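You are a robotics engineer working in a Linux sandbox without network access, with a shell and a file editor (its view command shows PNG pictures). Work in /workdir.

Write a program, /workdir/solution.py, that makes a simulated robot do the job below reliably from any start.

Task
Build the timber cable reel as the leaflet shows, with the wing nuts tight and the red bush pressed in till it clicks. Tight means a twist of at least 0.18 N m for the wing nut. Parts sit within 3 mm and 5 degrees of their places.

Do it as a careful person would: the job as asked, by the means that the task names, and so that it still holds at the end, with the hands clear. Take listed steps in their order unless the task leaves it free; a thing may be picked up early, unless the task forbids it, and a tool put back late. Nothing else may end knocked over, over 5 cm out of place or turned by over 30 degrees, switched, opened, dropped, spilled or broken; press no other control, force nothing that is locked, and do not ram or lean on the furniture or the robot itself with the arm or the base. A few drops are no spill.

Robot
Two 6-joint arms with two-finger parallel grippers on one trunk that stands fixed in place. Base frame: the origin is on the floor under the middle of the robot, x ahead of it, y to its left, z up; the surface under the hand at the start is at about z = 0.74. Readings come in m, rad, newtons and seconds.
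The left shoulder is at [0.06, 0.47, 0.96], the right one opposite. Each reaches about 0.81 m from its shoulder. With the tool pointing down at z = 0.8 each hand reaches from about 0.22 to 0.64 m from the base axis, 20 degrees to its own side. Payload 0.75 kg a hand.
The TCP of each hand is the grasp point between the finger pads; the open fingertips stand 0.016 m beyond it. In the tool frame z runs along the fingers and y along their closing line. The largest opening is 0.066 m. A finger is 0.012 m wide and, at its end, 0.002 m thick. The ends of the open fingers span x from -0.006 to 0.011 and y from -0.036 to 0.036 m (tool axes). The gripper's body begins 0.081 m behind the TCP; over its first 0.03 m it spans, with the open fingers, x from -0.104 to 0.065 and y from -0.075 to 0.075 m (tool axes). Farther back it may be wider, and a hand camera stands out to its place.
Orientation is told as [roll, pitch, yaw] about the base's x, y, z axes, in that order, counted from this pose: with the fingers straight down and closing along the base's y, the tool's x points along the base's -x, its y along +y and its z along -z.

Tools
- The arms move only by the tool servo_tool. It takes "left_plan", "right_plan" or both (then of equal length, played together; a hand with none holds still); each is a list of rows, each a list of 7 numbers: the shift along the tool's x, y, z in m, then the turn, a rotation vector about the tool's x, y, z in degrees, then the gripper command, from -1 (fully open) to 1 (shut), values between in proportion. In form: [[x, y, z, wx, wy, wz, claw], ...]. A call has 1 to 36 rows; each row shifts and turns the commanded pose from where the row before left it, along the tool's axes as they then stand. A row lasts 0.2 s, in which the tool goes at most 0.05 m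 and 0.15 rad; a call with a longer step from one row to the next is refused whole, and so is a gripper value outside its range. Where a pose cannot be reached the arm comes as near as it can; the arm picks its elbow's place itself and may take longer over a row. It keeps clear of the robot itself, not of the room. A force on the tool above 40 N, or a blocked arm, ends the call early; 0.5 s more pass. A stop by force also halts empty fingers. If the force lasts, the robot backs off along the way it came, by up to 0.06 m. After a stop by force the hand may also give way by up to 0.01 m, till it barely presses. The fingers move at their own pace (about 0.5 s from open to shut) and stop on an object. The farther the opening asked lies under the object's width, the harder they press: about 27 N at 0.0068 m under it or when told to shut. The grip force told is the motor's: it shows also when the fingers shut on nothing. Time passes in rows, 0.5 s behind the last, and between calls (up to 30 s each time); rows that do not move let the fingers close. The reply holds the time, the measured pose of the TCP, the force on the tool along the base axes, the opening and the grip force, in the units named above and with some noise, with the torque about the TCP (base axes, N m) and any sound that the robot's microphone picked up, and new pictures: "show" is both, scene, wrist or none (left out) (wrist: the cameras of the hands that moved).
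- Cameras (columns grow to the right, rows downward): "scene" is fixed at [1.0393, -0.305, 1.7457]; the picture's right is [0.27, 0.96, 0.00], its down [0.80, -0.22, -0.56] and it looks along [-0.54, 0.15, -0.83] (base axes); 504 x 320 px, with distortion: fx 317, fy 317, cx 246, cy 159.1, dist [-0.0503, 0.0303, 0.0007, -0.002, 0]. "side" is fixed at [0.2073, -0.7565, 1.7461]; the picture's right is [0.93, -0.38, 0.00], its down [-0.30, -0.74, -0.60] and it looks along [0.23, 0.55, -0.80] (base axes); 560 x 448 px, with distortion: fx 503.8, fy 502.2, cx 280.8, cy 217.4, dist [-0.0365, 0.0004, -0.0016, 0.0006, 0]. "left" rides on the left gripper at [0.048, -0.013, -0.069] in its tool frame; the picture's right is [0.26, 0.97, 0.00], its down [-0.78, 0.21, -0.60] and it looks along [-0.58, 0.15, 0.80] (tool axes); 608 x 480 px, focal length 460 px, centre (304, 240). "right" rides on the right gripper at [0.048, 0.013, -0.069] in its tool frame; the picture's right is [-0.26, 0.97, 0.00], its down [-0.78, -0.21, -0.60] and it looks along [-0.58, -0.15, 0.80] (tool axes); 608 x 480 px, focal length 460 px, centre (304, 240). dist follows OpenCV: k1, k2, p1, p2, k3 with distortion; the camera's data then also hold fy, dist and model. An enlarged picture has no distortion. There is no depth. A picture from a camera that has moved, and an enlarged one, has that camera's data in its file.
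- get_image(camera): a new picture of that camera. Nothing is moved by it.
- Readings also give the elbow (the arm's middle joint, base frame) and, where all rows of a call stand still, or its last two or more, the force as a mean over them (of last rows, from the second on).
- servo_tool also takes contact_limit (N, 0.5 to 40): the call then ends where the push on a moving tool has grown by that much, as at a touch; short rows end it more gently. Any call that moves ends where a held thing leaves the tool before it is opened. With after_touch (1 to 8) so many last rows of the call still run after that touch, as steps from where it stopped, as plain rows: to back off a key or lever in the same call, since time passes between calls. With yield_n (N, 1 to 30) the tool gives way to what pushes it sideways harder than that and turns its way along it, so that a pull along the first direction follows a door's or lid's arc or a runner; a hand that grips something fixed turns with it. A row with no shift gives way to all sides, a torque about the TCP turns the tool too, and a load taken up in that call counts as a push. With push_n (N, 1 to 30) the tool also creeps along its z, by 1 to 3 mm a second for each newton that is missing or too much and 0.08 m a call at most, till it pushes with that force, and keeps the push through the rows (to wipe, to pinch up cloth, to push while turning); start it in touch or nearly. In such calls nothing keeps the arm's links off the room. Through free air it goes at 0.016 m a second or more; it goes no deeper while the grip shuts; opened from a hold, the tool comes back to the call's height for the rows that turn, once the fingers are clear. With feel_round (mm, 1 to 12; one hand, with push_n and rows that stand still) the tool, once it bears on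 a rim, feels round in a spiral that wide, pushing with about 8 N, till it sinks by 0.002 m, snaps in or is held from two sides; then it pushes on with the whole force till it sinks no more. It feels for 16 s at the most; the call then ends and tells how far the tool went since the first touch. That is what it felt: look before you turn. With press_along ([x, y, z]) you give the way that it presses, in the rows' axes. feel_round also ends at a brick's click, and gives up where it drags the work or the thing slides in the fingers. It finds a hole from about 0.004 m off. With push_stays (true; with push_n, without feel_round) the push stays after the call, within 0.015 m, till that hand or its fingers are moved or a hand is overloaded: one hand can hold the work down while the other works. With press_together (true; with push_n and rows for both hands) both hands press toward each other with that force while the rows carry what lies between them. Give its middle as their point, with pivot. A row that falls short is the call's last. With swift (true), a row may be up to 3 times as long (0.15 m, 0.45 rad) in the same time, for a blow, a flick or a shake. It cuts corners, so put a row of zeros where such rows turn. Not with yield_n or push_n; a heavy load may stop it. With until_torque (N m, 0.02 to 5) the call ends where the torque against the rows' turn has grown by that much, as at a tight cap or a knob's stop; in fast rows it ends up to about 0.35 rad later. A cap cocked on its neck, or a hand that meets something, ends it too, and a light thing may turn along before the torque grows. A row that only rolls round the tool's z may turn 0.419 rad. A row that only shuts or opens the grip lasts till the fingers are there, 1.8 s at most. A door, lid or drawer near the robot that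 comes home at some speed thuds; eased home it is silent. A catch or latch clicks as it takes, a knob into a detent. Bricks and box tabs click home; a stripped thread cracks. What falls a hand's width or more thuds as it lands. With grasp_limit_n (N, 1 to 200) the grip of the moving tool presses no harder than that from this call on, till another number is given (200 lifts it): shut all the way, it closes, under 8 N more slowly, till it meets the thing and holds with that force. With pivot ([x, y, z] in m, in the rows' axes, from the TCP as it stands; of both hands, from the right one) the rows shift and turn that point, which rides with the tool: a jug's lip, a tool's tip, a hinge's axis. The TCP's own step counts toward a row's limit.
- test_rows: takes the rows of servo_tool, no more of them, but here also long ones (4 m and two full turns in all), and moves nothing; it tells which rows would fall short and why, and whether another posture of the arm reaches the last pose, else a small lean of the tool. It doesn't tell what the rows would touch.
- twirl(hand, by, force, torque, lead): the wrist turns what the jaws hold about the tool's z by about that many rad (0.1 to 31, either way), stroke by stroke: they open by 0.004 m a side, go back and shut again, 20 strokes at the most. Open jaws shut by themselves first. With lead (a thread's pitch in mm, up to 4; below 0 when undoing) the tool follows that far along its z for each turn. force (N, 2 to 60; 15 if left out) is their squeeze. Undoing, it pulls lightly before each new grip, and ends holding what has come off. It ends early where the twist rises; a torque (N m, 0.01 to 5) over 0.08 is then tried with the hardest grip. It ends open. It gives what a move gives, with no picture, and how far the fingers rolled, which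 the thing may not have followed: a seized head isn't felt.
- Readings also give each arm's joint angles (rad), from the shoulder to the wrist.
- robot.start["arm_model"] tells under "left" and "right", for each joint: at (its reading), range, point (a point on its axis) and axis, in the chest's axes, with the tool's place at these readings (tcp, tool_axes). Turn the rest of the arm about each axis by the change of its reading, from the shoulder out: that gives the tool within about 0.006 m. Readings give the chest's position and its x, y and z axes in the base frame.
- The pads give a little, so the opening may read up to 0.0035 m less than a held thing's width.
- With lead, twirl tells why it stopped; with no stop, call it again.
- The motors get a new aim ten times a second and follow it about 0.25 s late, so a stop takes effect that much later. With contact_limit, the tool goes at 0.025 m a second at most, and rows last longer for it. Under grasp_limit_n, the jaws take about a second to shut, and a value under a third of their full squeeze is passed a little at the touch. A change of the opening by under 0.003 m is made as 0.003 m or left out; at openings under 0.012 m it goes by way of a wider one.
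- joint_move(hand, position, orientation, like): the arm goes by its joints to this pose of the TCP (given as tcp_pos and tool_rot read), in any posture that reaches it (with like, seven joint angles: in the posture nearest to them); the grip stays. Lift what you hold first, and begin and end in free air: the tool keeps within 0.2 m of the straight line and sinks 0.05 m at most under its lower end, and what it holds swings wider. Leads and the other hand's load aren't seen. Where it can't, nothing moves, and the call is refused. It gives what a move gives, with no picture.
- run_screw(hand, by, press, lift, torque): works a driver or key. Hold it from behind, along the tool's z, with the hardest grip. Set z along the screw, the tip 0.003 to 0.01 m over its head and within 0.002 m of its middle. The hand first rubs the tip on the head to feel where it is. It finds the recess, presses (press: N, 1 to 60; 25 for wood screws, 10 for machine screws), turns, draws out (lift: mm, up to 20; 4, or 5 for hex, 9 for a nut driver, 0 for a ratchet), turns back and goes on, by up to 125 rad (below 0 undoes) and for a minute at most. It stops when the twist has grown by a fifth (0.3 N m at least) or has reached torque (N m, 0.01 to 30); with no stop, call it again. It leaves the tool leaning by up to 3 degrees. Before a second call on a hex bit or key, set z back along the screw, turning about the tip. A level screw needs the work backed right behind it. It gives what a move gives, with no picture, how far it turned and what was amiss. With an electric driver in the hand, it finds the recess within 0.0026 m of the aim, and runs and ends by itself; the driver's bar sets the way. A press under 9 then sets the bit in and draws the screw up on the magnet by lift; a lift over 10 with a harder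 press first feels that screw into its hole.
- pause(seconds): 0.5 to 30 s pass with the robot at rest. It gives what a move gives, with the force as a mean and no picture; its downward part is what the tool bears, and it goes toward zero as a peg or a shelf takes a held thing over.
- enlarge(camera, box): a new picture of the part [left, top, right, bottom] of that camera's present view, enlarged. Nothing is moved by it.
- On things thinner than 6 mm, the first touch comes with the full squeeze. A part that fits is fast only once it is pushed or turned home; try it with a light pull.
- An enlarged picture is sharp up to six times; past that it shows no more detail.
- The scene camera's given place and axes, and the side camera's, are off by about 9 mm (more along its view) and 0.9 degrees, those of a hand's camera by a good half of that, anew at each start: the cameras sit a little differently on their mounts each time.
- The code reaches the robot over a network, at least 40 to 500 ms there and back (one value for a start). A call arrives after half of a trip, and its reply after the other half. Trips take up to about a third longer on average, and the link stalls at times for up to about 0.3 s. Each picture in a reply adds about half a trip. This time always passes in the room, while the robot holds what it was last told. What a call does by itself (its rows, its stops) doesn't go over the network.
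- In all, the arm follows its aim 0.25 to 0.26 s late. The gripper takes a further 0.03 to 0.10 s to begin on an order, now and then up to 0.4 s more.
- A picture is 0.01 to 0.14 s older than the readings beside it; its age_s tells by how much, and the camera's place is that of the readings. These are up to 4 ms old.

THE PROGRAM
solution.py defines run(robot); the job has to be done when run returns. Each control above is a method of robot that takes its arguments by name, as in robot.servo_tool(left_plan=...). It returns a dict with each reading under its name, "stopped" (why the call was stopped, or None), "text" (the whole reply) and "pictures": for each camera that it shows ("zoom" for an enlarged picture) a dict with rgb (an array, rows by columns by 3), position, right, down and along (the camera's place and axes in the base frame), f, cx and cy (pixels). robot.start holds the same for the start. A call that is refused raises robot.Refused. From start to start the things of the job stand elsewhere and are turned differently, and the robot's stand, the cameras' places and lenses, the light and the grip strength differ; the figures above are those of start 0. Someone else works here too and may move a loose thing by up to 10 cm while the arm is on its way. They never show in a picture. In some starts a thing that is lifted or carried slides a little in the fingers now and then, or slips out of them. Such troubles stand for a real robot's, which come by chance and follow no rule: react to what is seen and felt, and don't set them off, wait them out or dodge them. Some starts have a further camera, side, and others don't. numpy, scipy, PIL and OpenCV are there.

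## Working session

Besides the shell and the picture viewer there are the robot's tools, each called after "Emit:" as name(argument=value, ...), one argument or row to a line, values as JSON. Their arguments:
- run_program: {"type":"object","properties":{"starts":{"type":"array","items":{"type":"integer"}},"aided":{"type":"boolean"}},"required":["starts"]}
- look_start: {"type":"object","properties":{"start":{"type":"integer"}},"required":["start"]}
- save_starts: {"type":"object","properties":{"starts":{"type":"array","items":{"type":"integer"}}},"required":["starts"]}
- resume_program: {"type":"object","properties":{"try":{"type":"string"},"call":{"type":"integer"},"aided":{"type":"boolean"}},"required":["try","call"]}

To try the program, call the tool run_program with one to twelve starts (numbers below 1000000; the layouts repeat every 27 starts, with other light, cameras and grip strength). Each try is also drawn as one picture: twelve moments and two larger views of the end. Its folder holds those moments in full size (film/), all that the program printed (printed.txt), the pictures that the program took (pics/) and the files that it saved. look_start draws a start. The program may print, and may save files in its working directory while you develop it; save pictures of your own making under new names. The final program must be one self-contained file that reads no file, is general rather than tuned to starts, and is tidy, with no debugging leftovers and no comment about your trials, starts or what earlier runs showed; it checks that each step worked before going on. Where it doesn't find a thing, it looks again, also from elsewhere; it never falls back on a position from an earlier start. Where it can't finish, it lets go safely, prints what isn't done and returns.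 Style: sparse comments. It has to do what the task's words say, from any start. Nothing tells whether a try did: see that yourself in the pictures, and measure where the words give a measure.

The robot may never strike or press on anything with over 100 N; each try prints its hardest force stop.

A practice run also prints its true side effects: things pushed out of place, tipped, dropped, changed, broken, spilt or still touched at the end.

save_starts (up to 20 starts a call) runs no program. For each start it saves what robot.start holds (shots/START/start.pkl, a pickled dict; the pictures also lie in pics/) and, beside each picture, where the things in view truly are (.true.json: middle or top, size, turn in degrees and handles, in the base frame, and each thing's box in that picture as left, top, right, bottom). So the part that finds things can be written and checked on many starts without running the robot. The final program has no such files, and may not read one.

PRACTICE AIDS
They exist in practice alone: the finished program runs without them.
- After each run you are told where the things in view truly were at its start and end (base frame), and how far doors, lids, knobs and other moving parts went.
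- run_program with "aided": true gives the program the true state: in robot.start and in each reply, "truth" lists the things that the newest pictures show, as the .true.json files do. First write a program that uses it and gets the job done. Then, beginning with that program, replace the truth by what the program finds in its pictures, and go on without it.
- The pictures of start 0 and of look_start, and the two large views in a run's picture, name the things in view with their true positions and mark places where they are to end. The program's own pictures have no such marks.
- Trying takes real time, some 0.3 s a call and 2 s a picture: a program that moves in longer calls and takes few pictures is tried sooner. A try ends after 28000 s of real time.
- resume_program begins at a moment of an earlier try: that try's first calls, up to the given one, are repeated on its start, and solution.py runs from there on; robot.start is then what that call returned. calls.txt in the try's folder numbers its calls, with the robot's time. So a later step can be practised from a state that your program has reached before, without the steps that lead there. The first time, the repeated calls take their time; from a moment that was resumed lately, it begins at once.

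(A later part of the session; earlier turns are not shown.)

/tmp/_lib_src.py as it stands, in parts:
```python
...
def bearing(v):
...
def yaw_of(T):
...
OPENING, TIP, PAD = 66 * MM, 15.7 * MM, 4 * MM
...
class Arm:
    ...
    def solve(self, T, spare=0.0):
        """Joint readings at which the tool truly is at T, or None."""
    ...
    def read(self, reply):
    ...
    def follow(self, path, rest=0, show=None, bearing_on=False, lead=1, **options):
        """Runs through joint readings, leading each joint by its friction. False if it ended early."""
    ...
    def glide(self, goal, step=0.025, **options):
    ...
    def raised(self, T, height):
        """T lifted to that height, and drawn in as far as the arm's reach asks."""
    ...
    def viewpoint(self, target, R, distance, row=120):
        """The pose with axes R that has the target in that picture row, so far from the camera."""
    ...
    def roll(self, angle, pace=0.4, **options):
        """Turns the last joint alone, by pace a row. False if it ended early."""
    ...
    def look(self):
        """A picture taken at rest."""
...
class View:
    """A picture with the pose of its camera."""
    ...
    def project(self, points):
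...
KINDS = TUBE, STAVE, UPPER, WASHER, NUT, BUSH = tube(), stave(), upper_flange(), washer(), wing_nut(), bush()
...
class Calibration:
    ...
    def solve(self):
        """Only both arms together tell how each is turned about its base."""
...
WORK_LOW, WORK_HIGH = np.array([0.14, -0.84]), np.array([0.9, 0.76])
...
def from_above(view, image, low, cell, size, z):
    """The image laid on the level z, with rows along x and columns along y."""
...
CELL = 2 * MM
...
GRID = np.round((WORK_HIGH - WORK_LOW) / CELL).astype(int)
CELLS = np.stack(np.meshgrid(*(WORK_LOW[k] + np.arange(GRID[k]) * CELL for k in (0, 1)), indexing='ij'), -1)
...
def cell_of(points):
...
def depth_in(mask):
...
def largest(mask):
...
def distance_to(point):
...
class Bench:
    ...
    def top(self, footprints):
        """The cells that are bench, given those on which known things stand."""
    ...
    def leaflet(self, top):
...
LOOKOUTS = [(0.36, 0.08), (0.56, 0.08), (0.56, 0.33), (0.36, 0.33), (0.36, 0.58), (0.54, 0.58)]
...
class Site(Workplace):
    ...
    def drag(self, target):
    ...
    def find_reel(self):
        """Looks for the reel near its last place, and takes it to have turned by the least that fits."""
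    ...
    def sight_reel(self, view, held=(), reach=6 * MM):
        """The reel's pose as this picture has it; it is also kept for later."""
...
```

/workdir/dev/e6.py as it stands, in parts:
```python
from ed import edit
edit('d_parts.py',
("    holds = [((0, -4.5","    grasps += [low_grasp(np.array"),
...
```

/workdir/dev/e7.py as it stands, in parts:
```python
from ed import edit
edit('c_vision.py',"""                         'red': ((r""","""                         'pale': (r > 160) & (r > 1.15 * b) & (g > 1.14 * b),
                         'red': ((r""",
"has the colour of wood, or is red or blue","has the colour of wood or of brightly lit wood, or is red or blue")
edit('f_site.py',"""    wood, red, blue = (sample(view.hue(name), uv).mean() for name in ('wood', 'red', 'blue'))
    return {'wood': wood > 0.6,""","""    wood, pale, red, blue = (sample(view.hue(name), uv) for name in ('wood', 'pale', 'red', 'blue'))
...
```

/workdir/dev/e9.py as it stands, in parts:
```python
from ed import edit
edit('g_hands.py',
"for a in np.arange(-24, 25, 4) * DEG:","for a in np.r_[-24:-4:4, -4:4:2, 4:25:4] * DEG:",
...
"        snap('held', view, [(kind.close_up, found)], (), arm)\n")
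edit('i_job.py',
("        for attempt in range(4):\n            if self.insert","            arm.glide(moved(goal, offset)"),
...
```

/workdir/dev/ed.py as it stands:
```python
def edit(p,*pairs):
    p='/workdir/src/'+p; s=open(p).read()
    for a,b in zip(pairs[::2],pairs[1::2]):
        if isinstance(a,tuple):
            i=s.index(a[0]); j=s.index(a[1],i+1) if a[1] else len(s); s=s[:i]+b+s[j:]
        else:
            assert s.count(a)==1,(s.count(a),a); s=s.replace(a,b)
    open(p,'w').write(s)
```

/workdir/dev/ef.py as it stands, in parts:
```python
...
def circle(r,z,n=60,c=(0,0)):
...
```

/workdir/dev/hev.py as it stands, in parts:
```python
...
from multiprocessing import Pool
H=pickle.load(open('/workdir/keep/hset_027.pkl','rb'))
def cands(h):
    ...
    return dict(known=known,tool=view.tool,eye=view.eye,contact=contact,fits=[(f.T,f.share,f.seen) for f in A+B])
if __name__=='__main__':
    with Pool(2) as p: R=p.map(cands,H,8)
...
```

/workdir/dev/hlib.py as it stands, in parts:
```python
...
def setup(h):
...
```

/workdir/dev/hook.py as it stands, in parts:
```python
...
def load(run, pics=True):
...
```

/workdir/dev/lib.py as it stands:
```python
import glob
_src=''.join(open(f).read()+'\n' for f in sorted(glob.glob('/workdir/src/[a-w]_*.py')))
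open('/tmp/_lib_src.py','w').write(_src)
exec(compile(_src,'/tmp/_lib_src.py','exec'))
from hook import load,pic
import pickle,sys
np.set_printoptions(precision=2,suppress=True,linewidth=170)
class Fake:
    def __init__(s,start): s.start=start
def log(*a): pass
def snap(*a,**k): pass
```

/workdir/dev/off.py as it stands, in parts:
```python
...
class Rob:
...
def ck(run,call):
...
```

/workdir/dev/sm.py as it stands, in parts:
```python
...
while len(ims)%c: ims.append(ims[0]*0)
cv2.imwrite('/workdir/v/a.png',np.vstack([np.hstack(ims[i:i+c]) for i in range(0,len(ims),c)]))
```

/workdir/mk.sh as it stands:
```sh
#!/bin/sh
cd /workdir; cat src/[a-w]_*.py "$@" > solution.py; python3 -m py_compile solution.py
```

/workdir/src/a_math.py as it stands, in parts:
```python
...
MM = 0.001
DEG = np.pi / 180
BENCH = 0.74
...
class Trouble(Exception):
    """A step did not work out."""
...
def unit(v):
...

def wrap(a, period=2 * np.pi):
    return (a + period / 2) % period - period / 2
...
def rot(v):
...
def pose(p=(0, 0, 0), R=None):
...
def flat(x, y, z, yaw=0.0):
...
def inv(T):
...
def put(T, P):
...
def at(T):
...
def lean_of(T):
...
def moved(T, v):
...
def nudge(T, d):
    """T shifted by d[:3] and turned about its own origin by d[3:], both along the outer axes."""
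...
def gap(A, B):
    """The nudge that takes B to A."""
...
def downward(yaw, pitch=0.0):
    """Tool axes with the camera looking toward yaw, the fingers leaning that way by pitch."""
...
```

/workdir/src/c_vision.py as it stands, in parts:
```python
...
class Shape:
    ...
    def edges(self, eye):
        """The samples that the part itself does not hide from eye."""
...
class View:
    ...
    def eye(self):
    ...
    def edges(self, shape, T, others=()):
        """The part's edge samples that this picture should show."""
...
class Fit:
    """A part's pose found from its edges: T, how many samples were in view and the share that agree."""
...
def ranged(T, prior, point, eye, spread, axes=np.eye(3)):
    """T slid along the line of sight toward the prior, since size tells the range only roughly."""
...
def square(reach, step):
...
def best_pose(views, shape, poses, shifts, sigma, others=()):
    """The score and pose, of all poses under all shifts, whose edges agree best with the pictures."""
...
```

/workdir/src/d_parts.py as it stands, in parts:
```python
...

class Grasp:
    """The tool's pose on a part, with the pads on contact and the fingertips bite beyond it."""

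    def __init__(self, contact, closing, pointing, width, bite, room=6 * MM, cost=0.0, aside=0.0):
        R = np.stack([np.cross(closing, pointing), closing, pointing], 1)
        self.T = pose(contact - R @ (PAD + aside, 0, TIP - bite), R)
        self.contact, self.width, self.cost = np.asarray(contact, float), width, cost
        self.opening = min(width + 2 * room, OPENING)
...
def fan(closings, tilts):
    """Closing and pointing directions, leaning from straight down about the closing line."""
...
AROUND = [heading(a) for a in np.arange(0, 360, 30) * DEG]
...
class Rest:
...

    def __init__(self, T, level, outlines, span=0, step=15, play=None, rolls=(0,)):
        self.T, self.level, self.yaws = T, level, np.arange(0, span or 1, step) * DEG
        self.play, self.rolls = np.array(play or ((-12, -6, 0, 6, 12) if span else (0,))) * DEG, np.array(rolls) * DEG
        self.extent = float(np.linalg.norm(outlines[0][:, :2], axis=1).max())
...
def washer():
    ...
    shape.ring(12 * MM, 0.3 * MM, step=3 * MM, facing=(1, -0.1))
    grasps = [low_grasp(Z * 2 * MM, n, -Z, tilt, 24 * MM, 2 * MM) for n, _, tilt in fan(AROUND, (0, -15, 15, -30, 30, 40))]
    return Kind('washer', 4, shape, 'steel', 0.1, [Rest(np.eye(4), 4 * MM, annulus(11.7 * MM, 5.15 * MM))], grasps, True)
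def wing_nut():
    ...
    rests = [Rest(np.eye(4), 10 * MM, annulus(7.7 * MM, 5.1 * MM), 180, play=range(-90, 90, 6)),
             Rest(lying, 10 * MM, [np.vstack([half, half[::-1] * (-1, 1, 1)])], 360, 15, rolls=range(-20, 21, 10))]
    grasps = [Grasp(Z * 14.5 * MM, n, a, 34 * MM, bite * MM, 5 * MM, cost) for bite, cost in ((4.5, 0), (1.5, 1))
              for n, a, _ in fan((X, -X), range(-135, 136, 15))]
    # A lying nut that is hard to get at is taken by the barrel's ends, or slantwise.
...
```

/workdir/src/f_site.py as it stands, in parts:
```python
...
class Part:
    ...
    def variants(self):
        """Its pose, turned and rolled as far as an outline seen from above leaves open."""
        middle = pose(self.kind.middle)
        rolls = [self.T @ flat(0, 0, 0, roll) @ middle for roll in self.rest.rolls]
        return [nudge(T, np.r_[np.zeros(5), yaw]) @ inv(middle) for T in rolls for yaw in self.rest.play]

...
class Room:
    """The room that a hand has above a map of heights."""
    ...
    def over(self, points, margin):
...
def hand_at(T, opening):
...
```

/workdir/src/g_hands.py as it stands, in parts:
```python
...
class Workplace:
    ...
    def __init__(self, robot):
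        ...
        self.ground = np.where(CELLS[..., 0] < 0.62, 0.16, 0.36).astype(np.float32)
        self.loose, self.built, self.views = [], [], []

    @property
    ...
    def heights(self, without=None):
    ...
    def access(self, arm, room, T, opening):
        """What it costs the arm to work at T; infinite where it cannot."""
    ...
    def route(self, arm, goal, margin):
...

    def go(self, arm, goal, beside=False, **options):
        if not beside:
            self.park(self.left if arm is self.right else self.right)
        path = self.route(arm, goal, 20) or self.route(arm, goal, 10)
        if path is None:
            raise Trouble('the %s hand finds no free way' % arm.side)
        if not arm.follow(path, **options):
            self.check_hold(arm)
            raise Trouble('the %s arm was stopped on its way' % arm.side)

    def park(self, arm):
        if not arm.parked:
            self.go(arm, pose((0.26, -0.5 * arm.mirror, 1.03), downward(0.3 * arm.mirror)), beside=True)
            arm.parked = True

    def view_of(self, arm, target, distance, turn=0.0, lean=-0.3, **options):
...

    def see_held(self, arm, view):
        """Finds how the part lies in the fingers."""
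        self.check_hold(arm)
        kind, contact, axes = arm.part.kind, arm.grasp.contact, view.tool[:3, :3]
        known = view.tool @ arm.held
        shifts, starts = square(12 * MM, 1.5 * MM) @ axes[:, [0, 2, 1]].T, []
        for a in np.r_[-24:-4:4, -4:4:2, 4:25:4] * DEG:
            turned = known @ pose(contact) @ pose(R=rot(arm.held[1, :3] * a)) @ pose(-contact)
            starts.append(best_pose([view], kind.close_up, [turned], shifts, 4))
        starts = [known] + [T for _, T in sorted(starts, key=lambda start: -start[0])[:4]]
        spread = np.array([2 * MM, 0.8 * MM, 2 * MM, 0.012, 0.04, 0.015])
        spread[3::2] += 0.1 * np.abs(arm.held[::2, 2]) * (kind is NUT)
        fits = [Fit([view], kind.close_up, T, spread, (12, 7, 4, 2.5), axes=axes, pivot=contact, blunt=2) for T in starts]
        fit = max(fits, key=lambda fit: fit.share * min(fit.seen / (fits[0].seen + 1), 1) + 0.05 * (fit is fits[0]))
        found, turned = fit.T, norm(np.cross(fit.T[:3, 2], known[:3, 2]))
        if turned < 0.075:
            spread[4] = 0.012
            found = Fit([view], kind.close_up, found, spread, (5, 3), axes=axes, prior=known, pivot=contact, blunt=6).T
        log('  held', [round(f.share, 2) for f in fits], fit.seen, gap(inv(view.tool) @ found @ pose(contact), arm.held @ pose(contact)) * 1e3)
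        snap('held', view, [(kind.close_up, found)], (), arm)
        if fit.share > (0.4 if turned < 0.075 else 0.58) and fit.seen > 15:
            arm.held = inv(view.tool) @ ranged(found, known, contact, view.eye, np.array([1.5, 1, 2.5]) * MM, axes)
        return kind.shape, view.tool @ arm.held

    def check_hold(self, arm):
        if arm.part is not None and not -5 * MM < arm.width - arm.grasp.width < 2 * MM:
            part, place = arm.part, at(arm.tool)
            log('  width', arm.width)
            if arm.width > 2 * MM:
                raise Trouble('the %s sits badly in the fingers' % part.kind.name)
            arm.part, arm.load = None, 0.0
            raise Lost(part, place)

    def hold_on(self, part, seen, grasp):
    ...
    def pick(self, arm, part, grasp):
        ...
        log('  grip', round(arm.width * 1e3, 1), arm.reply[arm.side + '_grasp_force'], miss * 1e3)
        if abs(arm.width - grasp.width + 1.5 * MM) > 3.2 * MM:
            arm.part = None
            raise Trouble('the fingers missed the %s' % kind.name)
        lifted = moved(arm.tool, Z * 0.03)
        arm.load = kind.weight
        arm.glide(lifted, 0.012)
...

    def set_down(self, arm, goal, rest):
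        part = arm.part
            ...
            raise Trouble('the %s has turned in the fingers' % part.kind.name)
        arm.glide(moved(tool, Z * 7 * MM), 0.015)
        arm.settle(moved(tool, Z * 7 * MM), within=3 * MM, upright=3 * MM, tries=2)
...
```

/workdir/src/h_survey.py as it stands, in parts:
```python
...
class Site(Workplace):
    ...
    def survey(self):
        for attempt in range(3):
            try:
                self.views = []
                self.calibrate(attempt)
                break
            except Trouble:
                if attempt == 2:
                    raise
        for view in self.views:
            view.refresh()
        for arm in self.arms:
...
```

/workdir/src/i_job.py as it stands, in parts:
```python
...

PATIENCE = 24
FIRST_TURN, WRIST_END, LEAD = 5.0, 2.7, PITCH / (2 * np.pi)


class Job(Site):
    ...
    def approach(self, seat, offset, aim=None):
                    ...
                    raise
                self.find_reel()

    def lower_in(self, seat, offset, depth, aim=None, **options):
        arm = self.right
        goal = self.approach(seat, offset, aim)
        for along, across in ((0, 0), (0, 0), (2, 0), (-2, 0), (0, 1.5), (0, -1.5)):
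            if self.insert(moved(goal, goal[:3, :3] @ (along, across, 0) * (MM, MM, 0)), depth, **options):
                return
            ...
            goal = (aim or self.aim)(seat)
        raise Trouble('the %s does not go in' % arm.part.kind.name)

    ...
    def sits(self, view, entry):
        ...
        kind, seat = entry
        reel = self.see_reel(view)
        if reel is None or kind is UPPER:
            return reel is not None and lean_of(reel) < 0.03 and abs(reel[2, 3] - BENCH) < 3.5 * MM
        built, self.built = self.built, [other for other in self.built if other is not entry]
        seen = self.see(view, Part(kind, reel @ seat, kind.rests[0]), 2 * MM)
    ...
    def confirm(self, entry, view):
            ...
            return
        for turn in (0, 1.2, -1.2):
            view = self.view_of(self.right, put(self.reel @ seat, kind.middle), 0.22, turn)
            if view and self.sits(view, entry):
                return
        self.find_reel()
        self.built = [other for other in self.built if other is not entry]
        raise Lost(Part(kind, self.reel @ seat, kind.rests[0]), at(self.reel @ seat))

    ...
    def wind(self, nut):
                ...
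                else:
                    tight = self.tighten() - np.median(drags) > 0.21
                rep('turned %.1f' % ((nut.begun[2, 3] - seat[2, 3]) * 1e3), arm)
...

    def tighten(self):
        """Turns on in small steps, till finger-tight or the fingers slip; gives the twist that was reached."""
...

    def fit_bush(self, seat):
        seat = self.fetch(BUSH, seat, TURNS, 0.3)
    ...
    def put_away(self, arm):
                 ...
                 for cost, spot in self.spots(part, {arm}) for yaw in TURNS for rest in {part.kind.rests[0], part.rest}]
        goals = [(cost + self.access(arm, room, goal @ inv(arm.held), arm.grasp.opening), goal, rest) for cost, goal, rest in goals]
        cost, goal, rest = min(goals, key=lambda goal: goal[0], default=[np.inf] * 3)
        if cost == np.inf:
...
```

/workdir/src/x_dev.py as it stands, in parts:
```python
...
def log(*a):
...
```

```bash
cd /workdir/dev; cat > /tmp/e1.py <<'E'
from ed import edit
edit('g_hands.py',
('    def go(self','    def park('),
'''    def go(self, arm, goal, beside=False, **options):
        if not beside:
            self.park(self.left if arm is self.right else self.right)
        for _ in range(2):
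            path = self.route(arm, goal, 20) or self.route(arm, goal, 10)
            if path is None:
                raise Trouble('the %s hand finds no free way' % arm.side)
            if arm.follow(path, **options):
                return
            self.check_hold(arm)
            if arm.reply['stopped']:
                break
        raise Trouble('the %s arm was stopped on its way' % arm.side)

''',
('    def see_held(','    def check_hold('),
'''    def see_held(self, arm, view):
        """Finds how the part lies in the fingers: as it was taken, slid down or turned."""
        self.check_hold(arm)
        kind, contact, axes = arm.part.kind, arm.grasp.contact, view.tool[:3, :3]
        shape, known, closing = kind.close_up, view.tool @ arm.held, axes[:, 1]
        down, expected = unit(np.cross(closing, np.cross(closing, Z))), max(len(view.edges(shape, known)[0]), 16)
        spread = np.array([2 * MM, 0.8 * MM, 3 * MM, 0.012, 0.012, 0.015])
        spread[3::2] += 0.1 * np.abs(arm.held[::2, 2]) * (kind is NUT)

        def best_fit(starts, play):
            fits = [Fit([view], shape, T, spread + np.eye(6)[4] * play, (12, 7, 4, 2.5), axes=axes, pivot=contact, blunt=2)
                    for T in starts]
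            return max(((fit.share * min(1.2 * fit.seen / expected, 1), fit.T) for fit in fits), key=first)

        slides = np.array([down * s + axes[:, 0] * x for s in np.arange(-6, 20, 1.5) for x in (-1.5, 0, 1.5)]) * MM
        straight = best_fit([known, best_pose([view], shape, [known], slides, 4)[1]], 0)
        turns = [nudge(known @ pose(contact), np.r_[0, 0, 0, closing * a * DEG]) @ pose(-contact)
                 for a in np.r_[-24:-4:4, -4:4:2, 4:25:4]]
        turns = [best_pose([view], shape, [T], square(15 * MM, 1.5 * MM) @ axes[:, [0, 2, 1]].T, 4) for T in turns]
        turned = best_fit([T for _, T in [straight] + sorted(turns, key=first)[-3:]], 0.03)
        score, found = turned if turned[0] > straight[0] + (0.16 if kind is not NUT else 0.08) else straight
        slid = (put(found, contact) - put(known, contact)) @ down
        prior, upright = moved(known, down * slid * (abs(slid) > 3 * MM)), abs(gap(found, known)[3:] @ closing) < 0.075
        if upright:
            found = Fit([view], shape, found, spread, (5, 3), axes=axes, prior=prior, pivot=contact, blunt=6).T
        found = ranged(found, prior, contact, view.eye, np.array([1.5, 1, 2.5]) * MM, axes)
        log('  held', [round(straight[0], 2), round(turned[0], 2)], expected, gap(inv(view.tool) @ found @ pose(contact), arm.held @ pose(contact)) * 1e3)
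        snap('held', view, [(shape, found)], (), arm)
        if score > (0.4 if upright else 0.58):
            arm.held = inv(view.tool) @ found
        return kind.shape, view.tool @ arm.held

''',
'''        if abs(arm.width - grasp.width + 1.5 * MM) > 3.2 * MM:
''','''        if not -grasp.give - 0.3 * MM * (len(part.failed) - 1) < arm.width - grasp.width < 1.7 * MM:
''',
'''        lifted = moved(arm.tool, Z * 0.03)
''','''        lifted = arm.raised(arm.tool, arm.tool[2, 3] + 0.03)
''',
('    def set_down(','        arm.glide(moved(tool, Z * 7 * MM), 0.015)'),
'''    def resting(self, arm, room, goal):
        """The tool's pose that rests the held part at the goal, raised where the fingertips reach lower."""
        tool = goal @ inv(arm.held)
        return moved(tool, Z * np.clip(-room.over(hand_at(tool, arm.grasp.opening)[0], 2), 0, 5 * MM))

    def set_down(self, arm, goal, rest):
        part, room = arm.part, Room(self.heights(arm.part))
        log('set', arm.side, at(goal) * 1e3, 'q', arm.solve(goal @ inv(arm.held)))
        self.go(arm, arm.raised(moved(goal @ inv(arm.held), Z * 0.03), 0), rest=1, show='wrist')
        self.see_held(arm, arm.look())
        tool = self.resting(arm, room, goal)
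        if room.over(np.vstack(hand_at(tool, arm.width)), 2) < -2 * MM:
            raise Trouble('the %s has turned in the fingers' % part.kind.name)
''',
'''        self.go(arm, pose((0.26, -0.5 * arm.mirror, 1.03), downward(0.3 * arm.mirror)), beside=True)''' if 0 else 'self.loose, self.built, self.views = [], [], []',
'''self.loose, self.built, self.views = [], [], []
        self.misses = 0''',
)
edit('a_math.py','''def wrap(a,''','''def first(pair):
    return pair[0]


def wrap(a,''')
edit('c_vision.py',
'''room=6 * MM, cost=0.0, aside=0.0):''','''room=6 * MM, cost=0.0, aside=0.0, give=4.7 * MM):''',
'''self.contact, self.width, self.cost = np.asarray(contact, float), width, cost''',
'''self.contact, self.width, self.cost, self.give = np.asarray(contact, float), width, cost, give''') if 'class Grasp' in open('/workdir/src/c_vision.py').read() else edit('d_parts.py',
'''room=6 * MM, cost=0.0, aside=0.0):''','''room=6 * MM, cost=0.0, aside=0.0, give=4.7 * MM):''',
'''self.contact, self.width, self.cost = np.asarray(contact, float), width, cost''',
'''self.contact, self.width, self.cost, self.give = np.asarray(contact, float), width, cost, give''',
'''    """The tool's pose on a part, with the pads on contact and the fingertips bite beyond it."""''',
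'''    """The tool's pose on a part, with the pads on contact and the fingertips bite beyond it.

    In a sure hold the opening reads no more than give under the width."""''')
edit('d_parts.py',
'''span=0, step=15, play=None, rolls=(0,)):''','''span=0, step=15, play=None, rocks=((0, 0, 0),)):''',
'''self.play, self.rolls = np.array(play or ((-12, -6, 0, 6, 12) if span else (0,))) * DEG, np.array(rolls) * DEG''',
'''self.play, self.rocks = np.array(play or ((-12, -6, 0, 6, 12) if span else (0,))) * DEG, np.array(rocks) * DEG''',
'''360, 15, rolls=range(-20, 21, 10))]''','''360, 15,
                  rocks=[Z * roll for roll in range(-20, 21, 10)] + [X * -30])]''',
'''34 * MM, bite * MM, 5 * MM, cost) for bite, cost in ((4.5, 0), (1.5, 1))
              for n, a, _ in fan((X, -X), range(-135, 136, 15))]''',
'''34 * MM, bite * MM, 5 * MM, cost, give=2 * MM)
              for bite, cost in ((4.5, 0), (1.5, 1)) for n, a, _ in fan((X, -X), range(-135, 136, 15))]''',
'''24 * MM, 2 * MM) for n, _, tilt in fan(AROUND, (0, -15, 15, -30, 30, 40))]''',
'''24 * MM, 2 * MM, give=2.9 * MM)
              for n, _, tilt in fan(AROUND, (0, -15, 15, -30, 30, 40))]''')
edit('f_site.py',
'''its pose, turned''' if 0 else '''turned and rolled as far''','''turned and rocked as far''',
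'''        rolls = [self.T @ flat(0, 0, 0, roll) @ middle for roll in self.rest.rolls]
        return [nudge(T, np.r_[np.zeros(5), yaw]) @ inv(middle) for T in rolls for yaw in self.rest.play]''',
'''        rocked = [self.T @ middle @ pose(R=rot(rock)) for rock in self.rest.rocks]
        return [nudge(T, np.r_[np.zeros(5), yaw]) @ inv(middle) for T in rocked for yaw in self.rest.play]''')
edit('i_job.py',
'''PATIENCE = 24
''','''PATIENCE = 24
# How far off the aim, in mm, a part is tried after each miss.
ASIDE = np.array([(0, 0), (0, 0), (2, 0), (-1.5, 0), (0, 1), (-2.5, 0), (1.5, 0), (0, -1), (0, 0)]) * MM
''',
('        for along, across in ((0, 0), (0, 0)',"        raise Trouble('the %s does not go in'"),
'''        for attempt in range(3):
            if attempt:
                arm.glide(moved(goal, offset), 0.015, rest=1, show='wrist')
                goal = (aim or self.aim)(seat)
            aside = goal[:3, :2] @ ASIDE[self.misses % len(ASIDE)] * (1, 1, 0)
            self.misses += 1
            if self.insert(moved(goal, aside), depth, **options):
                self.misses = 0
                return
''',
'''        reel = self.see_reel(view)
        if reel is None or kind is UPPER:
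            return reel is not None and lean_of(reel) < 0.03 and abs(reel[2, 3] - BENCH) < 3.5 * MM
''','''        try:
            reel = self.sight_reel(view)
        except Moved:
            return False
        if kind is UPPER:
            return lean_of(reel) < 0.03 and abs(reel[2, 3] - BENCH) < 3.5 * MM
''',
'''            return
        for turn in (0, 1.2, -1.2):
            view = self.view_of(self.right, put(self.reel @ seat, kind.middle), 0.22, turn)
            if view and self.sits(view, entry):
                return
        self.find_reel()
''','''            return
        self.find_reel()
        for turn in (0, 1.2, -1.2):
            view = self.view_of(self.right, put(self.reel @ seat, kind.middle), 0.22, turn)
            if view and self.sits(view, entry):
                return
''',
'''                    tight = self.tighten() - np.median(drags) > 0.21''',
'''                    tight = self.tighten(np.median(drags)) > 0.21''',
('    def tighten(','    def fit_bush('),
'''    def tighten(self, drag):
        """Turns on in small steps, till finger-tight or the fingers slip; gives the twist reached beyond the drag."""
        arm, twists = self.right, [0.0] * 3
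        width, best = arm.width, 0.0
        while len(twists) < 15 and arm.q[5] < WRIST_END + 0.1 and arm.width > width - 0.5 * MM and best < 0.275:
            arm.roll(0.04)
            twists.append(arm.twist - drag)
            best = max(best, np.mean(twists[-3:]))
        log('  tighten', drag, np.array(twists[3:]) * 100, best)
        return best

''',
'''        goals = [(cost + self.access(arm, room, goal @ inv(arm.held), arm.grasp.opening), goal, rest) for cost, goal, rest in goals]
        cost, goal, rest = min(goals, key=lambda goal: goal[0], default=[np.inf] * 3)''',
'''        goals = [(cost + self.access(arm, room, self.resting(arm, room, goal), arm.grasp.opening), goal, rest)
                 for cost, goal, rest in goals]
        cost, goal, rest = min(goals, key=first, default=[np.inf] * 3)''',
)
E
python3 /tmp/e1.py; cd ..; grep -n "key=lambda [a-z]*: [a-z]*\[0\]" src/*.py | wc -l; sed -i -E 's/key=lambda ([a-z]+): \1\[0\]/key=first/' src/[a-w]_*.py; ./mk.sh src/x_dev.py; grep -h "turned " keep/027*/dbg.txt | grep -o "Tz [-0-9.]*" | sort | uniq -c | sort -k3 -n | tr '\n' ' '
```

```text
10
      1 Tz -0.05       2 Tz -0.04       4 Tz -0.03       8 Tz -0.02      17 Tz -0.01      26 Tz 0.0      21 Tz 0.01      20 Tz 0.02      25 Tz 0.03      22 Tz 0.04      31 Tz 0.05      21 Tz 0.06      21 Tz 0.07      16 Tz 0.08      13 Tz 0.09       7 Tz 0.1       5 Tz 0.11       2 Tz 0.12       2 Tz 0.13       2 Tz 0.14       3 Tz 0.15       2 Tz 0.17       1 Tz 0.21       1 Tz 0.26       1 Tz 0.27       1 Tz 0.28       1 Tz 0.31       3 Tz 0.33       2 Tz 0.35       1 Tz 0.36       3 Tz 0.37       1 Tz 0.38       2 Tz 0.39       3 Tz 0.4       1 Tz 0.41       3 Tz 0.43       2 Tz 0.44       1 Tz 0.46 Traceback (most recent call last):
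  File "/tmp/e1.py", line 1, in <module>
    from ed import edit
ModuleNotFoundError: No module named 'ed'
```

```bash
cd /workdir/dev; sed -i "s/cost, goal, rest = min(goals, key=lambda goal: goal\[0\], default/cost, goal, rest = min(goals, key=first, default/" /tmp/e1.py; PYTHONPATH=. python3 /tmp/e1.py && cd .. && ./mk.sh src/x_dev.py && diff <(cat keep/src_027/[a-w]_*.py) <(cat src/[a-w]_*.py) | grep -c '^>'; cd /workdir/dev; cat > hev3.py <<'E'
from hlib import *
from multiprocessing import Pool
H=pickle.load(open('/workdir/keep/hset_027.pkl','rb'))
def one(h):
    job,arm,view=setup(h)
    known=view.tool@arm.held
    try: _,T=job.see_held(arm,view)
    except Trouble: T=known
    return known,T,view.tool
if __name__=='__main__':
    with Pool(2) as p: R=p.map(one,H,8)
    A=[]
    for h,(known,T,tool) in zip(H,R):
        if h['kind']!=1 or h['reel'] is None or not h['first']: continue
        tr=h['truth']; fl=[t for t in tr if 'lower' in t['name']]
        st=max((t for t in tr if t['name']=='stave'),key=lambda t:t['centre'][2])
        Rm=flat(0,0,0,yaw_of(T))[:3,:3]; sg=np.sign(Rm[:,1]@tool[:3,0])
        E=[((np.array(st['centre'])-fl[0]['centre']+(0,0,.063))-(put(U,(0,0,.05))-at(h['reel'])))*1e3@Rm*(1,sg,1) for U in (known,T)]
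        A.append(np.r_[E[0],E[1]])
        if np.abs(E[1]).max()>2.2: print(h['run'],h['n'],E[0],E[1],round(lean_of(T)/DEG,1),st['tilt'])
    A=np.array(A); print(np.median(A,0),1.48*np.median(abs(A-np.median(A,0)),0),A.std(0))
    for h,(known,T,tool) in zip(H,R):
        if h['kind']!=1:
            P=pose(KINDS[h['kind']].grasps[min(h['grasp'],len(KINDS[h['kind']].grasps)-1)].contact)
            d=gap(inv(tool)@T@P,inv(tool)@known@P)
            if np.abs(d[:3]).max()>.0025 or np.abs(d[3:]).max()>.06: print(h['run'],h['n'],KINDS[h['kind']].name,d[:3]*1e3,d[3:]/DEG)
E
python3 hev3.py
```

```text
102
027_start65 108 [-0.2 -2.6  0.3] [-0.7 -2.5 -0.4] 0.5 1
027_start65 152 [-0.5 -3.0  0.1] [-0.2 -3.2 -0.4] 1.4 2
027_start69 88 [ 0.6 -0.7 -4.3] [ 0.9 -1.4 -3.2] 0.7 1
027_start69 152 [ 0.1 -2.1 -1.6] [-0.0 -2.3 -1.4] 1.1 1
027_start72 191 [-0.2 -3.5 -2.9] [-0.3 -3.0 -2.0] 0.8 1
027_start72 240 [-0.9 -0.3 -1.4] [-0.5 -2.5 -5.3] 0.7 1
[-0.4 -0.2 -0.3 -0.6 -0.1 -0.3] [ 0.6  0.9  0.9  0.7  0.7  0.9] [ 0.6  1.1  2.6  0.6  1.0  1.0]
027_start57 628 wing nut [ 1.2  0.3  2.2] [-1.5 23.4  4.2]
027_start58 781 wing nut [ 3.5  0.3  2.0] [ 6.2  0.0 -5.5]
027_start58 1036 wing nut [-0.1  0.1  3.1] [-0.1 -4.6  2.3]
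027_start65 54 wing nut [ 3.7 -0.3  0.8] [ -0.1 -21.6   0.1]
027_start67 978 wing nut [ 2.0 -0.1  1.8] [-5.5  0.0  4.8]
027_start67 993 wing nut [-0.9 -0.2 -0.6] [-4.2  0.0  3.7]
027_start69 745 wing nut [ 0.7 -0.0  1.1] [ 0.4 -6.7 -1.1]
027_start69 852 wing nut [ 0.3  0.1 -0.9] [ 0.3 -5.8  0.1]
027_start70 766 wing nut [-3.4 -0.4 -2.8] [-0.1  8.9  0.2]
027_start74 591 washer [ 1.1  0.2 -4.3] [ 0.0 -0.0  0.0]
```

```bash
cd /workdir/dev; python3 - <<'E'
from ed import edit
edit('g_hands.py','np.arange(-6, 20, 1.5)','np.arange(0, 20, 1.5)','(abs(slid) > 3 * MM)','(slid > 3 * MM)')
E
python3 - <<'E'
import hlib,lib
from hlib import *
H=pickle.load(open('/workdir/keep/hset_027.pkl','rb'))
lib.log=lambda *a: print(*a)
ims=[]
def snap(tag,view,items,o,arm):
    img=np.ascontiguousarray(view.rgb[...,::-1]).copy()
    for (s,T),c in zip(items+[(items[0][0],view.tool@arm.held)],[(0,0,255),(0,255,0)]):
        for u in view.project(put(T,view.edges(s,T)[0])): cv2.circle(img,tuple(int(x) for x in np.round(u*16)),16,c,-1,cv2.LINE_AA,4)
    ims.append(img)
lib.snap=snap
for h in H:
    if (h['run'][-2:],h['n']) in (('69',530),('70',231),('65',770),('65',788),('65',90),('72',306)):
        job,arm,view=setup(h); print(h['run'],h['n'],h['result']); job.see_held(arm,view)
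cv2.imwrite('/workdir/v/a.png',np.vstack([np.hstack(ims[:3]),np.hstack(ims[3:6])]))
E
awk '$1>=505 && $1<=545' ../keep/027_start69/dbg.txt | cut -c1-170
```

```text
027_start65 90 None
  held [0.16, 0.32] 214 [-1.3 -0.4 -0.9 -0.7 -1.0 -3.4]
027_start65 770 None
  held [0.37, 0.42] 113 [-0.1 -0.1  0.1 31.0  0.0 -9.4]
027_start65 788 791 1412   on rod -0.38916703663516294 [ 1.6 -0.1 16.7]

  held [0.39, 0.41] 108 [ -0.2   0.6   0.5   1.4  -0.1 -20.4]
027_start69 530 536 1027   insert True [-1.  -0.6  2.2  3.7 -6.7  2. ]

  held [0.43, 0.91] 61 [-2.2  0.2 -1.8 -0.1  0.5  0.0]
027_start70 231 None
  held [0.24, 0.85] 215 [-4.1 -0.5 -3.7 -4.1 -5.4 -0.2]
027_start72 306 None
  held [0.21, 0.5] 217 [-2.4  0.0 -3.5 -3.1 -5.5 -5.0]
505 978   see washer 0.66 79 [-0.   0.3  0.4 -0.1  0.1  0. ]
508 982   settle 2 [ 0.2  0.6  0.5  4.2  0.9 -1.3] -0.5
509 983   settle 0 [-0.6  0.2  0.1  2.1  4.7 -1.6] -0.1
510 984   grip 22.0 29.4 [ 0.5 -0.2 -0.1 -2.1 -4.7  1.6]
511 986 set left [278.   4. 740.] q [-1.1  0.8  1.3  0.   1.  -1.1]
512 989   held [0.98, 0.93, 0.96, 0.8, 0.98] 56 [-0.5  0.2 -0.4  0.   0.1 -0. ]
515 992   settle 2 [  1.1  -1.7   1.8 -12.4  -2.6   1.6] -1.8
517 994   touch 3.0 [ 1.1 -0.1  1.4 -1.6  0.6 -3.4]
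519 997 === step 12 cpu 70 pics 109
519 997 fetch washer 0.01
519 997 pick right washer [279.1   3.9 740. ] tilt 0 q [ 1.1  0.9  1.2 -0.   1.1  0.1]
521 1006   see washer 0.93 77 [-0.4 -0.8 -2.8 -2.7  0.1 -0. ]
524 1010   settle 2 [ 0.2  0.3  1.5  5.3 -0.9 -2.3] -1.5
527 1013   touch 7.0 [ -0.2  -0.5  -0.5  -2.7  -0.4 -13.9]
528 1014   grip 22.5 29.8 [ -0.2  -0.5  -0.5  -2.7  -0.4 -13.9]
530 1020   held [0.16, 0.91, 0.85, 0.91, 0.63] 57 [-2.8  0.1 -0.8 -0.1  0.4  0. ]
530 1020   reel 0.8 119 [ 0.2  0.1  0.5 -2.6 -9.   4.8]
534 1024   settle 3 [-0.8  0.3 -0.  -2.8  6.7 -4.4] 5.0
535 1025   dip 0.0 0.7
536 1027   insert True [-1.  -0.6  2.2  3.7 -6.7  2. ]
539 1032   reel 0.83 255 [-0.4 -0.1  0.2 -1.8 -6.1  3. ]
539 1032   see washer 0.9 70 [-0.2  0.1 -1.6  1.2  1.7  0. ]
539 1032   sits washer [-0.6  0.1 -0.4  1.2  1.7  0. ]
539 1032 === step 13 cpu 70 pics 112
539 1032 fetch washer inf
539 1032 shift washer [('left', 0.79)]
539 1032 pick left washer [279.9 273.8 756. ] tilt 0 q [-0.7  0.3  2.3  0.   0.5 -0.2]
541 1040   see washer 0.78 79 [ 0.   0.2  0.8 -0.1  0.7 -0. ]
545 1044   settle 3 [-0.1  0.   1.2 -8.4 -1.9 -0.2] -1.2
```

View /workdir/v/a.png

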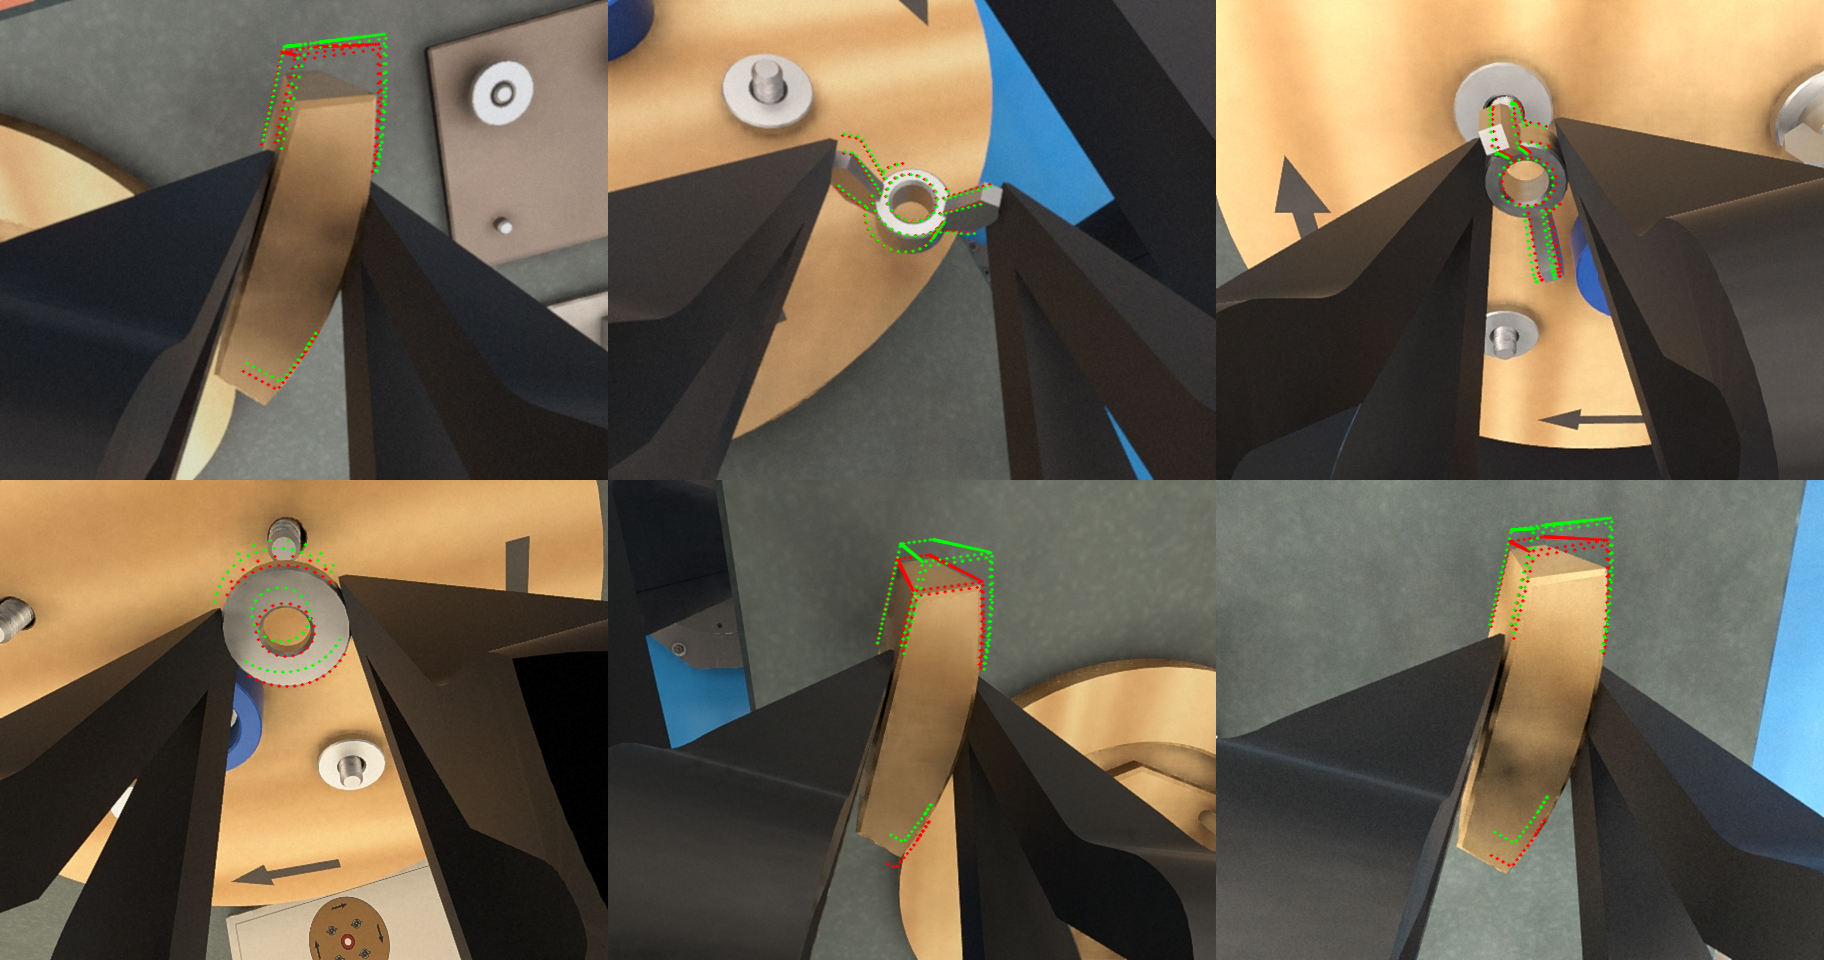

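```bash
cd /workdir/dev; cat > cov.py <<'E'
from off import *
import sys
job=ck('027_start74',80)
ims=[]
def cover(job,looks):
    global LOOKOUTS
    tot=np.zeros(GRID)
    for arm in job.arms:
        arm.doubt=13
        for x,y in looks:
            target=np.array([x,-y*arm.mirror,BENCH]); room=Room(np.where(CELLS[..., 0] < 0.62, 0.16, 0.36).astype(np.float32)+.03); ch=[]
            for yaw, pitch in itertools.product((0, 0.5, -0.5, 1.1, -1.1), np.arange(-0.4, 0.9, 0.2)):
                T = arm.viewpoint(target, downward(bearing(target - arm.base) + yaw, pitch), .42, 150)
                if arm.solve(T, 0.03) is not None and room.cost(T, OPENING) == 0: ch.append((abs(yaw) * 0.4 + abs(pitch + .3), T))
            if not ch: print('none',arm.side,x,y); continue
            T=min(ch,key=first)[1]; arm.q=arm.solve(T); arm.reply=dict(arm.reply); arm.reply[arm.side+'_width']=OPENING
            v=View(Rob().start['pictures'][arm.side],arm)
            near = distance_to(v.eye) < 1.25 * (v.eye[2] - BENCH)
            tot+=cv2.erode((near&(from_above(v, v.open, WORK_LOW, CELL, GRID, BENCH+.01) > 0.99)).astype(np.uint8),np.ones((17,17)))
    im=cv2.applyColorMap((np.clip(tot,0,5)*50).astype(np.uint8),cv2.COLORMAP_JET); im[~job.top]//=3
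    for f in glob.glob('/workdir/runs/02[4-6]*/ck/*_survey.pkl'):
        j=ck(f.split('/')[3],9999)
        for p in j.loose: c=cell_of(p.middle); cv2.circle(im,(int(c[1]),int(c[0])),1,(255,255,255),-1)
    return im[::-1,::-1]
A=cover(job,LOOKOUTS); B=cover(job,[(0.3, 0.08), (0.53, 0.08), (0.53, 0.33), (0.3, 0.27), (0.3, 0.5), (0.5, 0.6)])
C=cover(job,[(0.36, 0.08), (0.56, 0.08), (0.56, 0.33), (0.36, 0.33),(0.24,0.22), (0.36, 0.58), (0.54, 0.58)])
cv2.imwrite('/workdir/v/a.png',np.vstack([A,B,C]))
E
python3 cov.py
```

```text
(no output)
```

View /workdir/v/a.png

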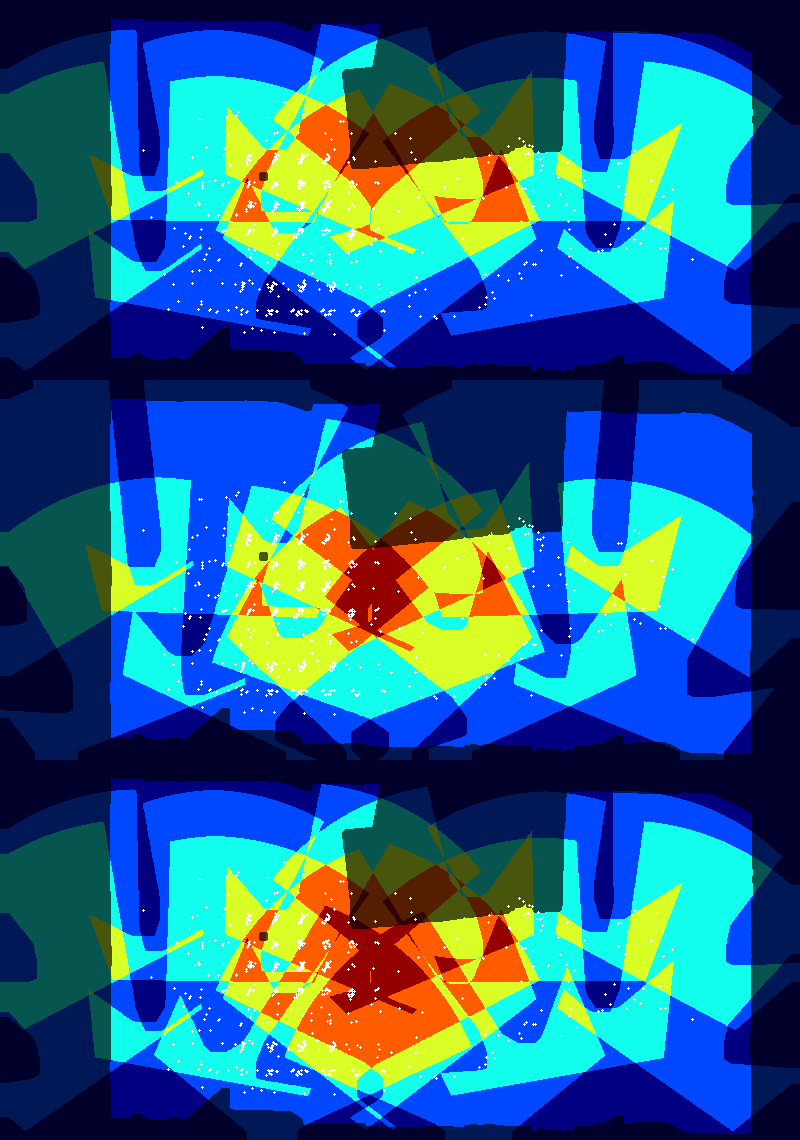

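```bash
cd /workdir/dev; cat > cov2.py <<'E'
from off import *
job=ck('027_start74',80)
def cov(x,y):
    tot=np.zeros(GRID)
    for arm in job.arms:
        arm.doubt=13
        target=np.array([x,-y*arm.mirror,BENCH]); ch=[]
        for yaw, pitch in itertools.product((0, 0.5, -0.5, 1.1, -1.1), np.arange(-0.4, 0.9, 0.2)):
            T = arm.viewpoint(target, downward(bearing(target - arm.base) + yaw, pitch), .42, 150)
            if arm.solve(T, 0.03) is not None and room.cost(T, OPENING) == 0: ch.append((abs(yaw) * 0.4 + abs(pitch + .3), T))
        if not ch: continue
        T=min(ch,key=first)[1]; arm.q=arm.solve(T); arm.reply=dict(arm.reply); arm.reply[arm.side+'_width']=OPENING
        v=View(P[arm.side],arm)
        near = distance_to(v.eye) < 1.0 * (v.eye[2] - BENCH)
        tot+=cv2.erode((near&(from_above(v, v.open, WORK_LOW, CELL, GRID, BENCH+.01) > 0.99)).astype(np.uint8),np.ones((21,21)))
    return tot[::3,::3]
room=Room(np.where(CELLS[..., 0] < 0.62, 0.16, 0.36).astype(np.float32)+.03); P=Rob().start['pictures']
C={(round(x,2),round(y,2)):cov(x,y) for x in np.arange(.2,.67,.04) for y in np.arange(0.04,.7,.06)}
c=CELLS[::3,::3]; W=((c[...,0]>.19)&(c[...,0]<.72)&(c[...,1]>-.76)&(c[...,1]<.62))*np.where((np.abs(c[...,1]-.2)<.3),1.5,1)
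def score(S):
    t=sum(C[k] for k in S); return (W*((t>0)+.25*(t>1)+.05*(t>2))).sum()/W.sum()
for n in (7,8):
    best=None
    for seed in range(3):
        rng=np.random.default_rng(seed); K=list(C); S=[K[i] for i in rng.choice(len(K),n)]
        for it in range(4):
            for i in range(n): S[i]=max(K,key=lambda k:score(S[:i]+[k]+S[i+1:]))
        if best is None or score(S)>score(best): best=S
    t=sum(C[k] for k in best); print(n,[(float(a),float(b)) for a,b in sorted(best)],score(best),(W*(t>0)).sum()/W.sum(),(W*(t>1)).sum()/W.sum())
    im=cv2.applyColorMap((np.clip(t,0,5)*50).astype(np.uint8),cv2.COLORMAP_JET); im[W==0]//=3
    cv2.imwrite('/workdir/v/c%d.png'%n,cv2.resize(im[::-1,::-1],None,fx=3,fy=3,interpolation=cv2.INTER_NEAREST))
cv2.imwrite('/workdir/v/a.png',np.vstack([cv2.imread('/workdir/v/c%d.png'%n) for n in (7,8)]))
E
time python3 cov2.py
```

```text
7 [(0.2, 0.34), (0.24, 0.16), (0.32, 0.46), (0.44, 0.16), (0.44, 0.4), (0.44, 0.58), (0.52, 0.22)] 1.1482538555194806 0.9699675324675324 0.6768668831168831
8 [(0.2, 0.34), (0.24, 0.16), (0.28, 0.4), (0.36, 0.58), (0.44, 0.16), (0.44, 0.4), (0.48, 0.58), (0.52, 0.22)] 1.1937662337662338 0.9928571428571429 0.7583806818181819
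real	0m18.912s
user	0m18.037s
sys	0m0.878s
```

```bash
cd /workdir/dev; cat > maps2.py <<'E'
from off import *
R={}
for f in sorted(glob.glob('/workdir/runs/02[4-6]*/ck/*_survey.pkl')):
    run=f.split('/')[3]; R[int(run.split('start')[1])%27]=run
ims=[]
for l,run in list(sorted(R.items()))+[(65,'027_start65')]:
    job=ck(run,9999 if l<30 else 80); b=job.bench; top=job.top
    flanked = (np.cumsum(top, axis=1) > 0) & (np.cumsum(top[:, ::-1], axis=1) > 0)[:, ::-1]
    paper = largest(depth_in((b.white > 0.3 * b.shown) & ~top & flanked) > 8 * MM)
    h=b.leaflet(top)
    im=np.zeros(tuple(GRID)+(3,),np.uint8); im[top]=(70,110,70); im[~top&flanked]=(120,0,0); im[b.shown==0]//=2
    im[h>0]=cv2.applyColorMap(np.clip(np.sqrt(h/0.34)*255,0,255).astype(np.uint8),cv2.COLORMAP_AUTUMN)[h>0]
    im[paper]=im[paper]//2+127
    im=cv2.resize(im[::-1,::-1],None,fx=.5,fy=.5,interpolation=cv2.INTER_AREA); cv2.putText(im,str(l),(5,20),0,.6,(255,255,255),1); ims.append(im)
while len(ims)%4: ims.append(ims[0]*0)
cv2.imwrite('/workdir/v/a.png',np.vstack([np.hstack(ims[i:i+4]) for i in range(0,len(ims),4)]))
E
python3 maps2.py
```

```text
(no output)
```

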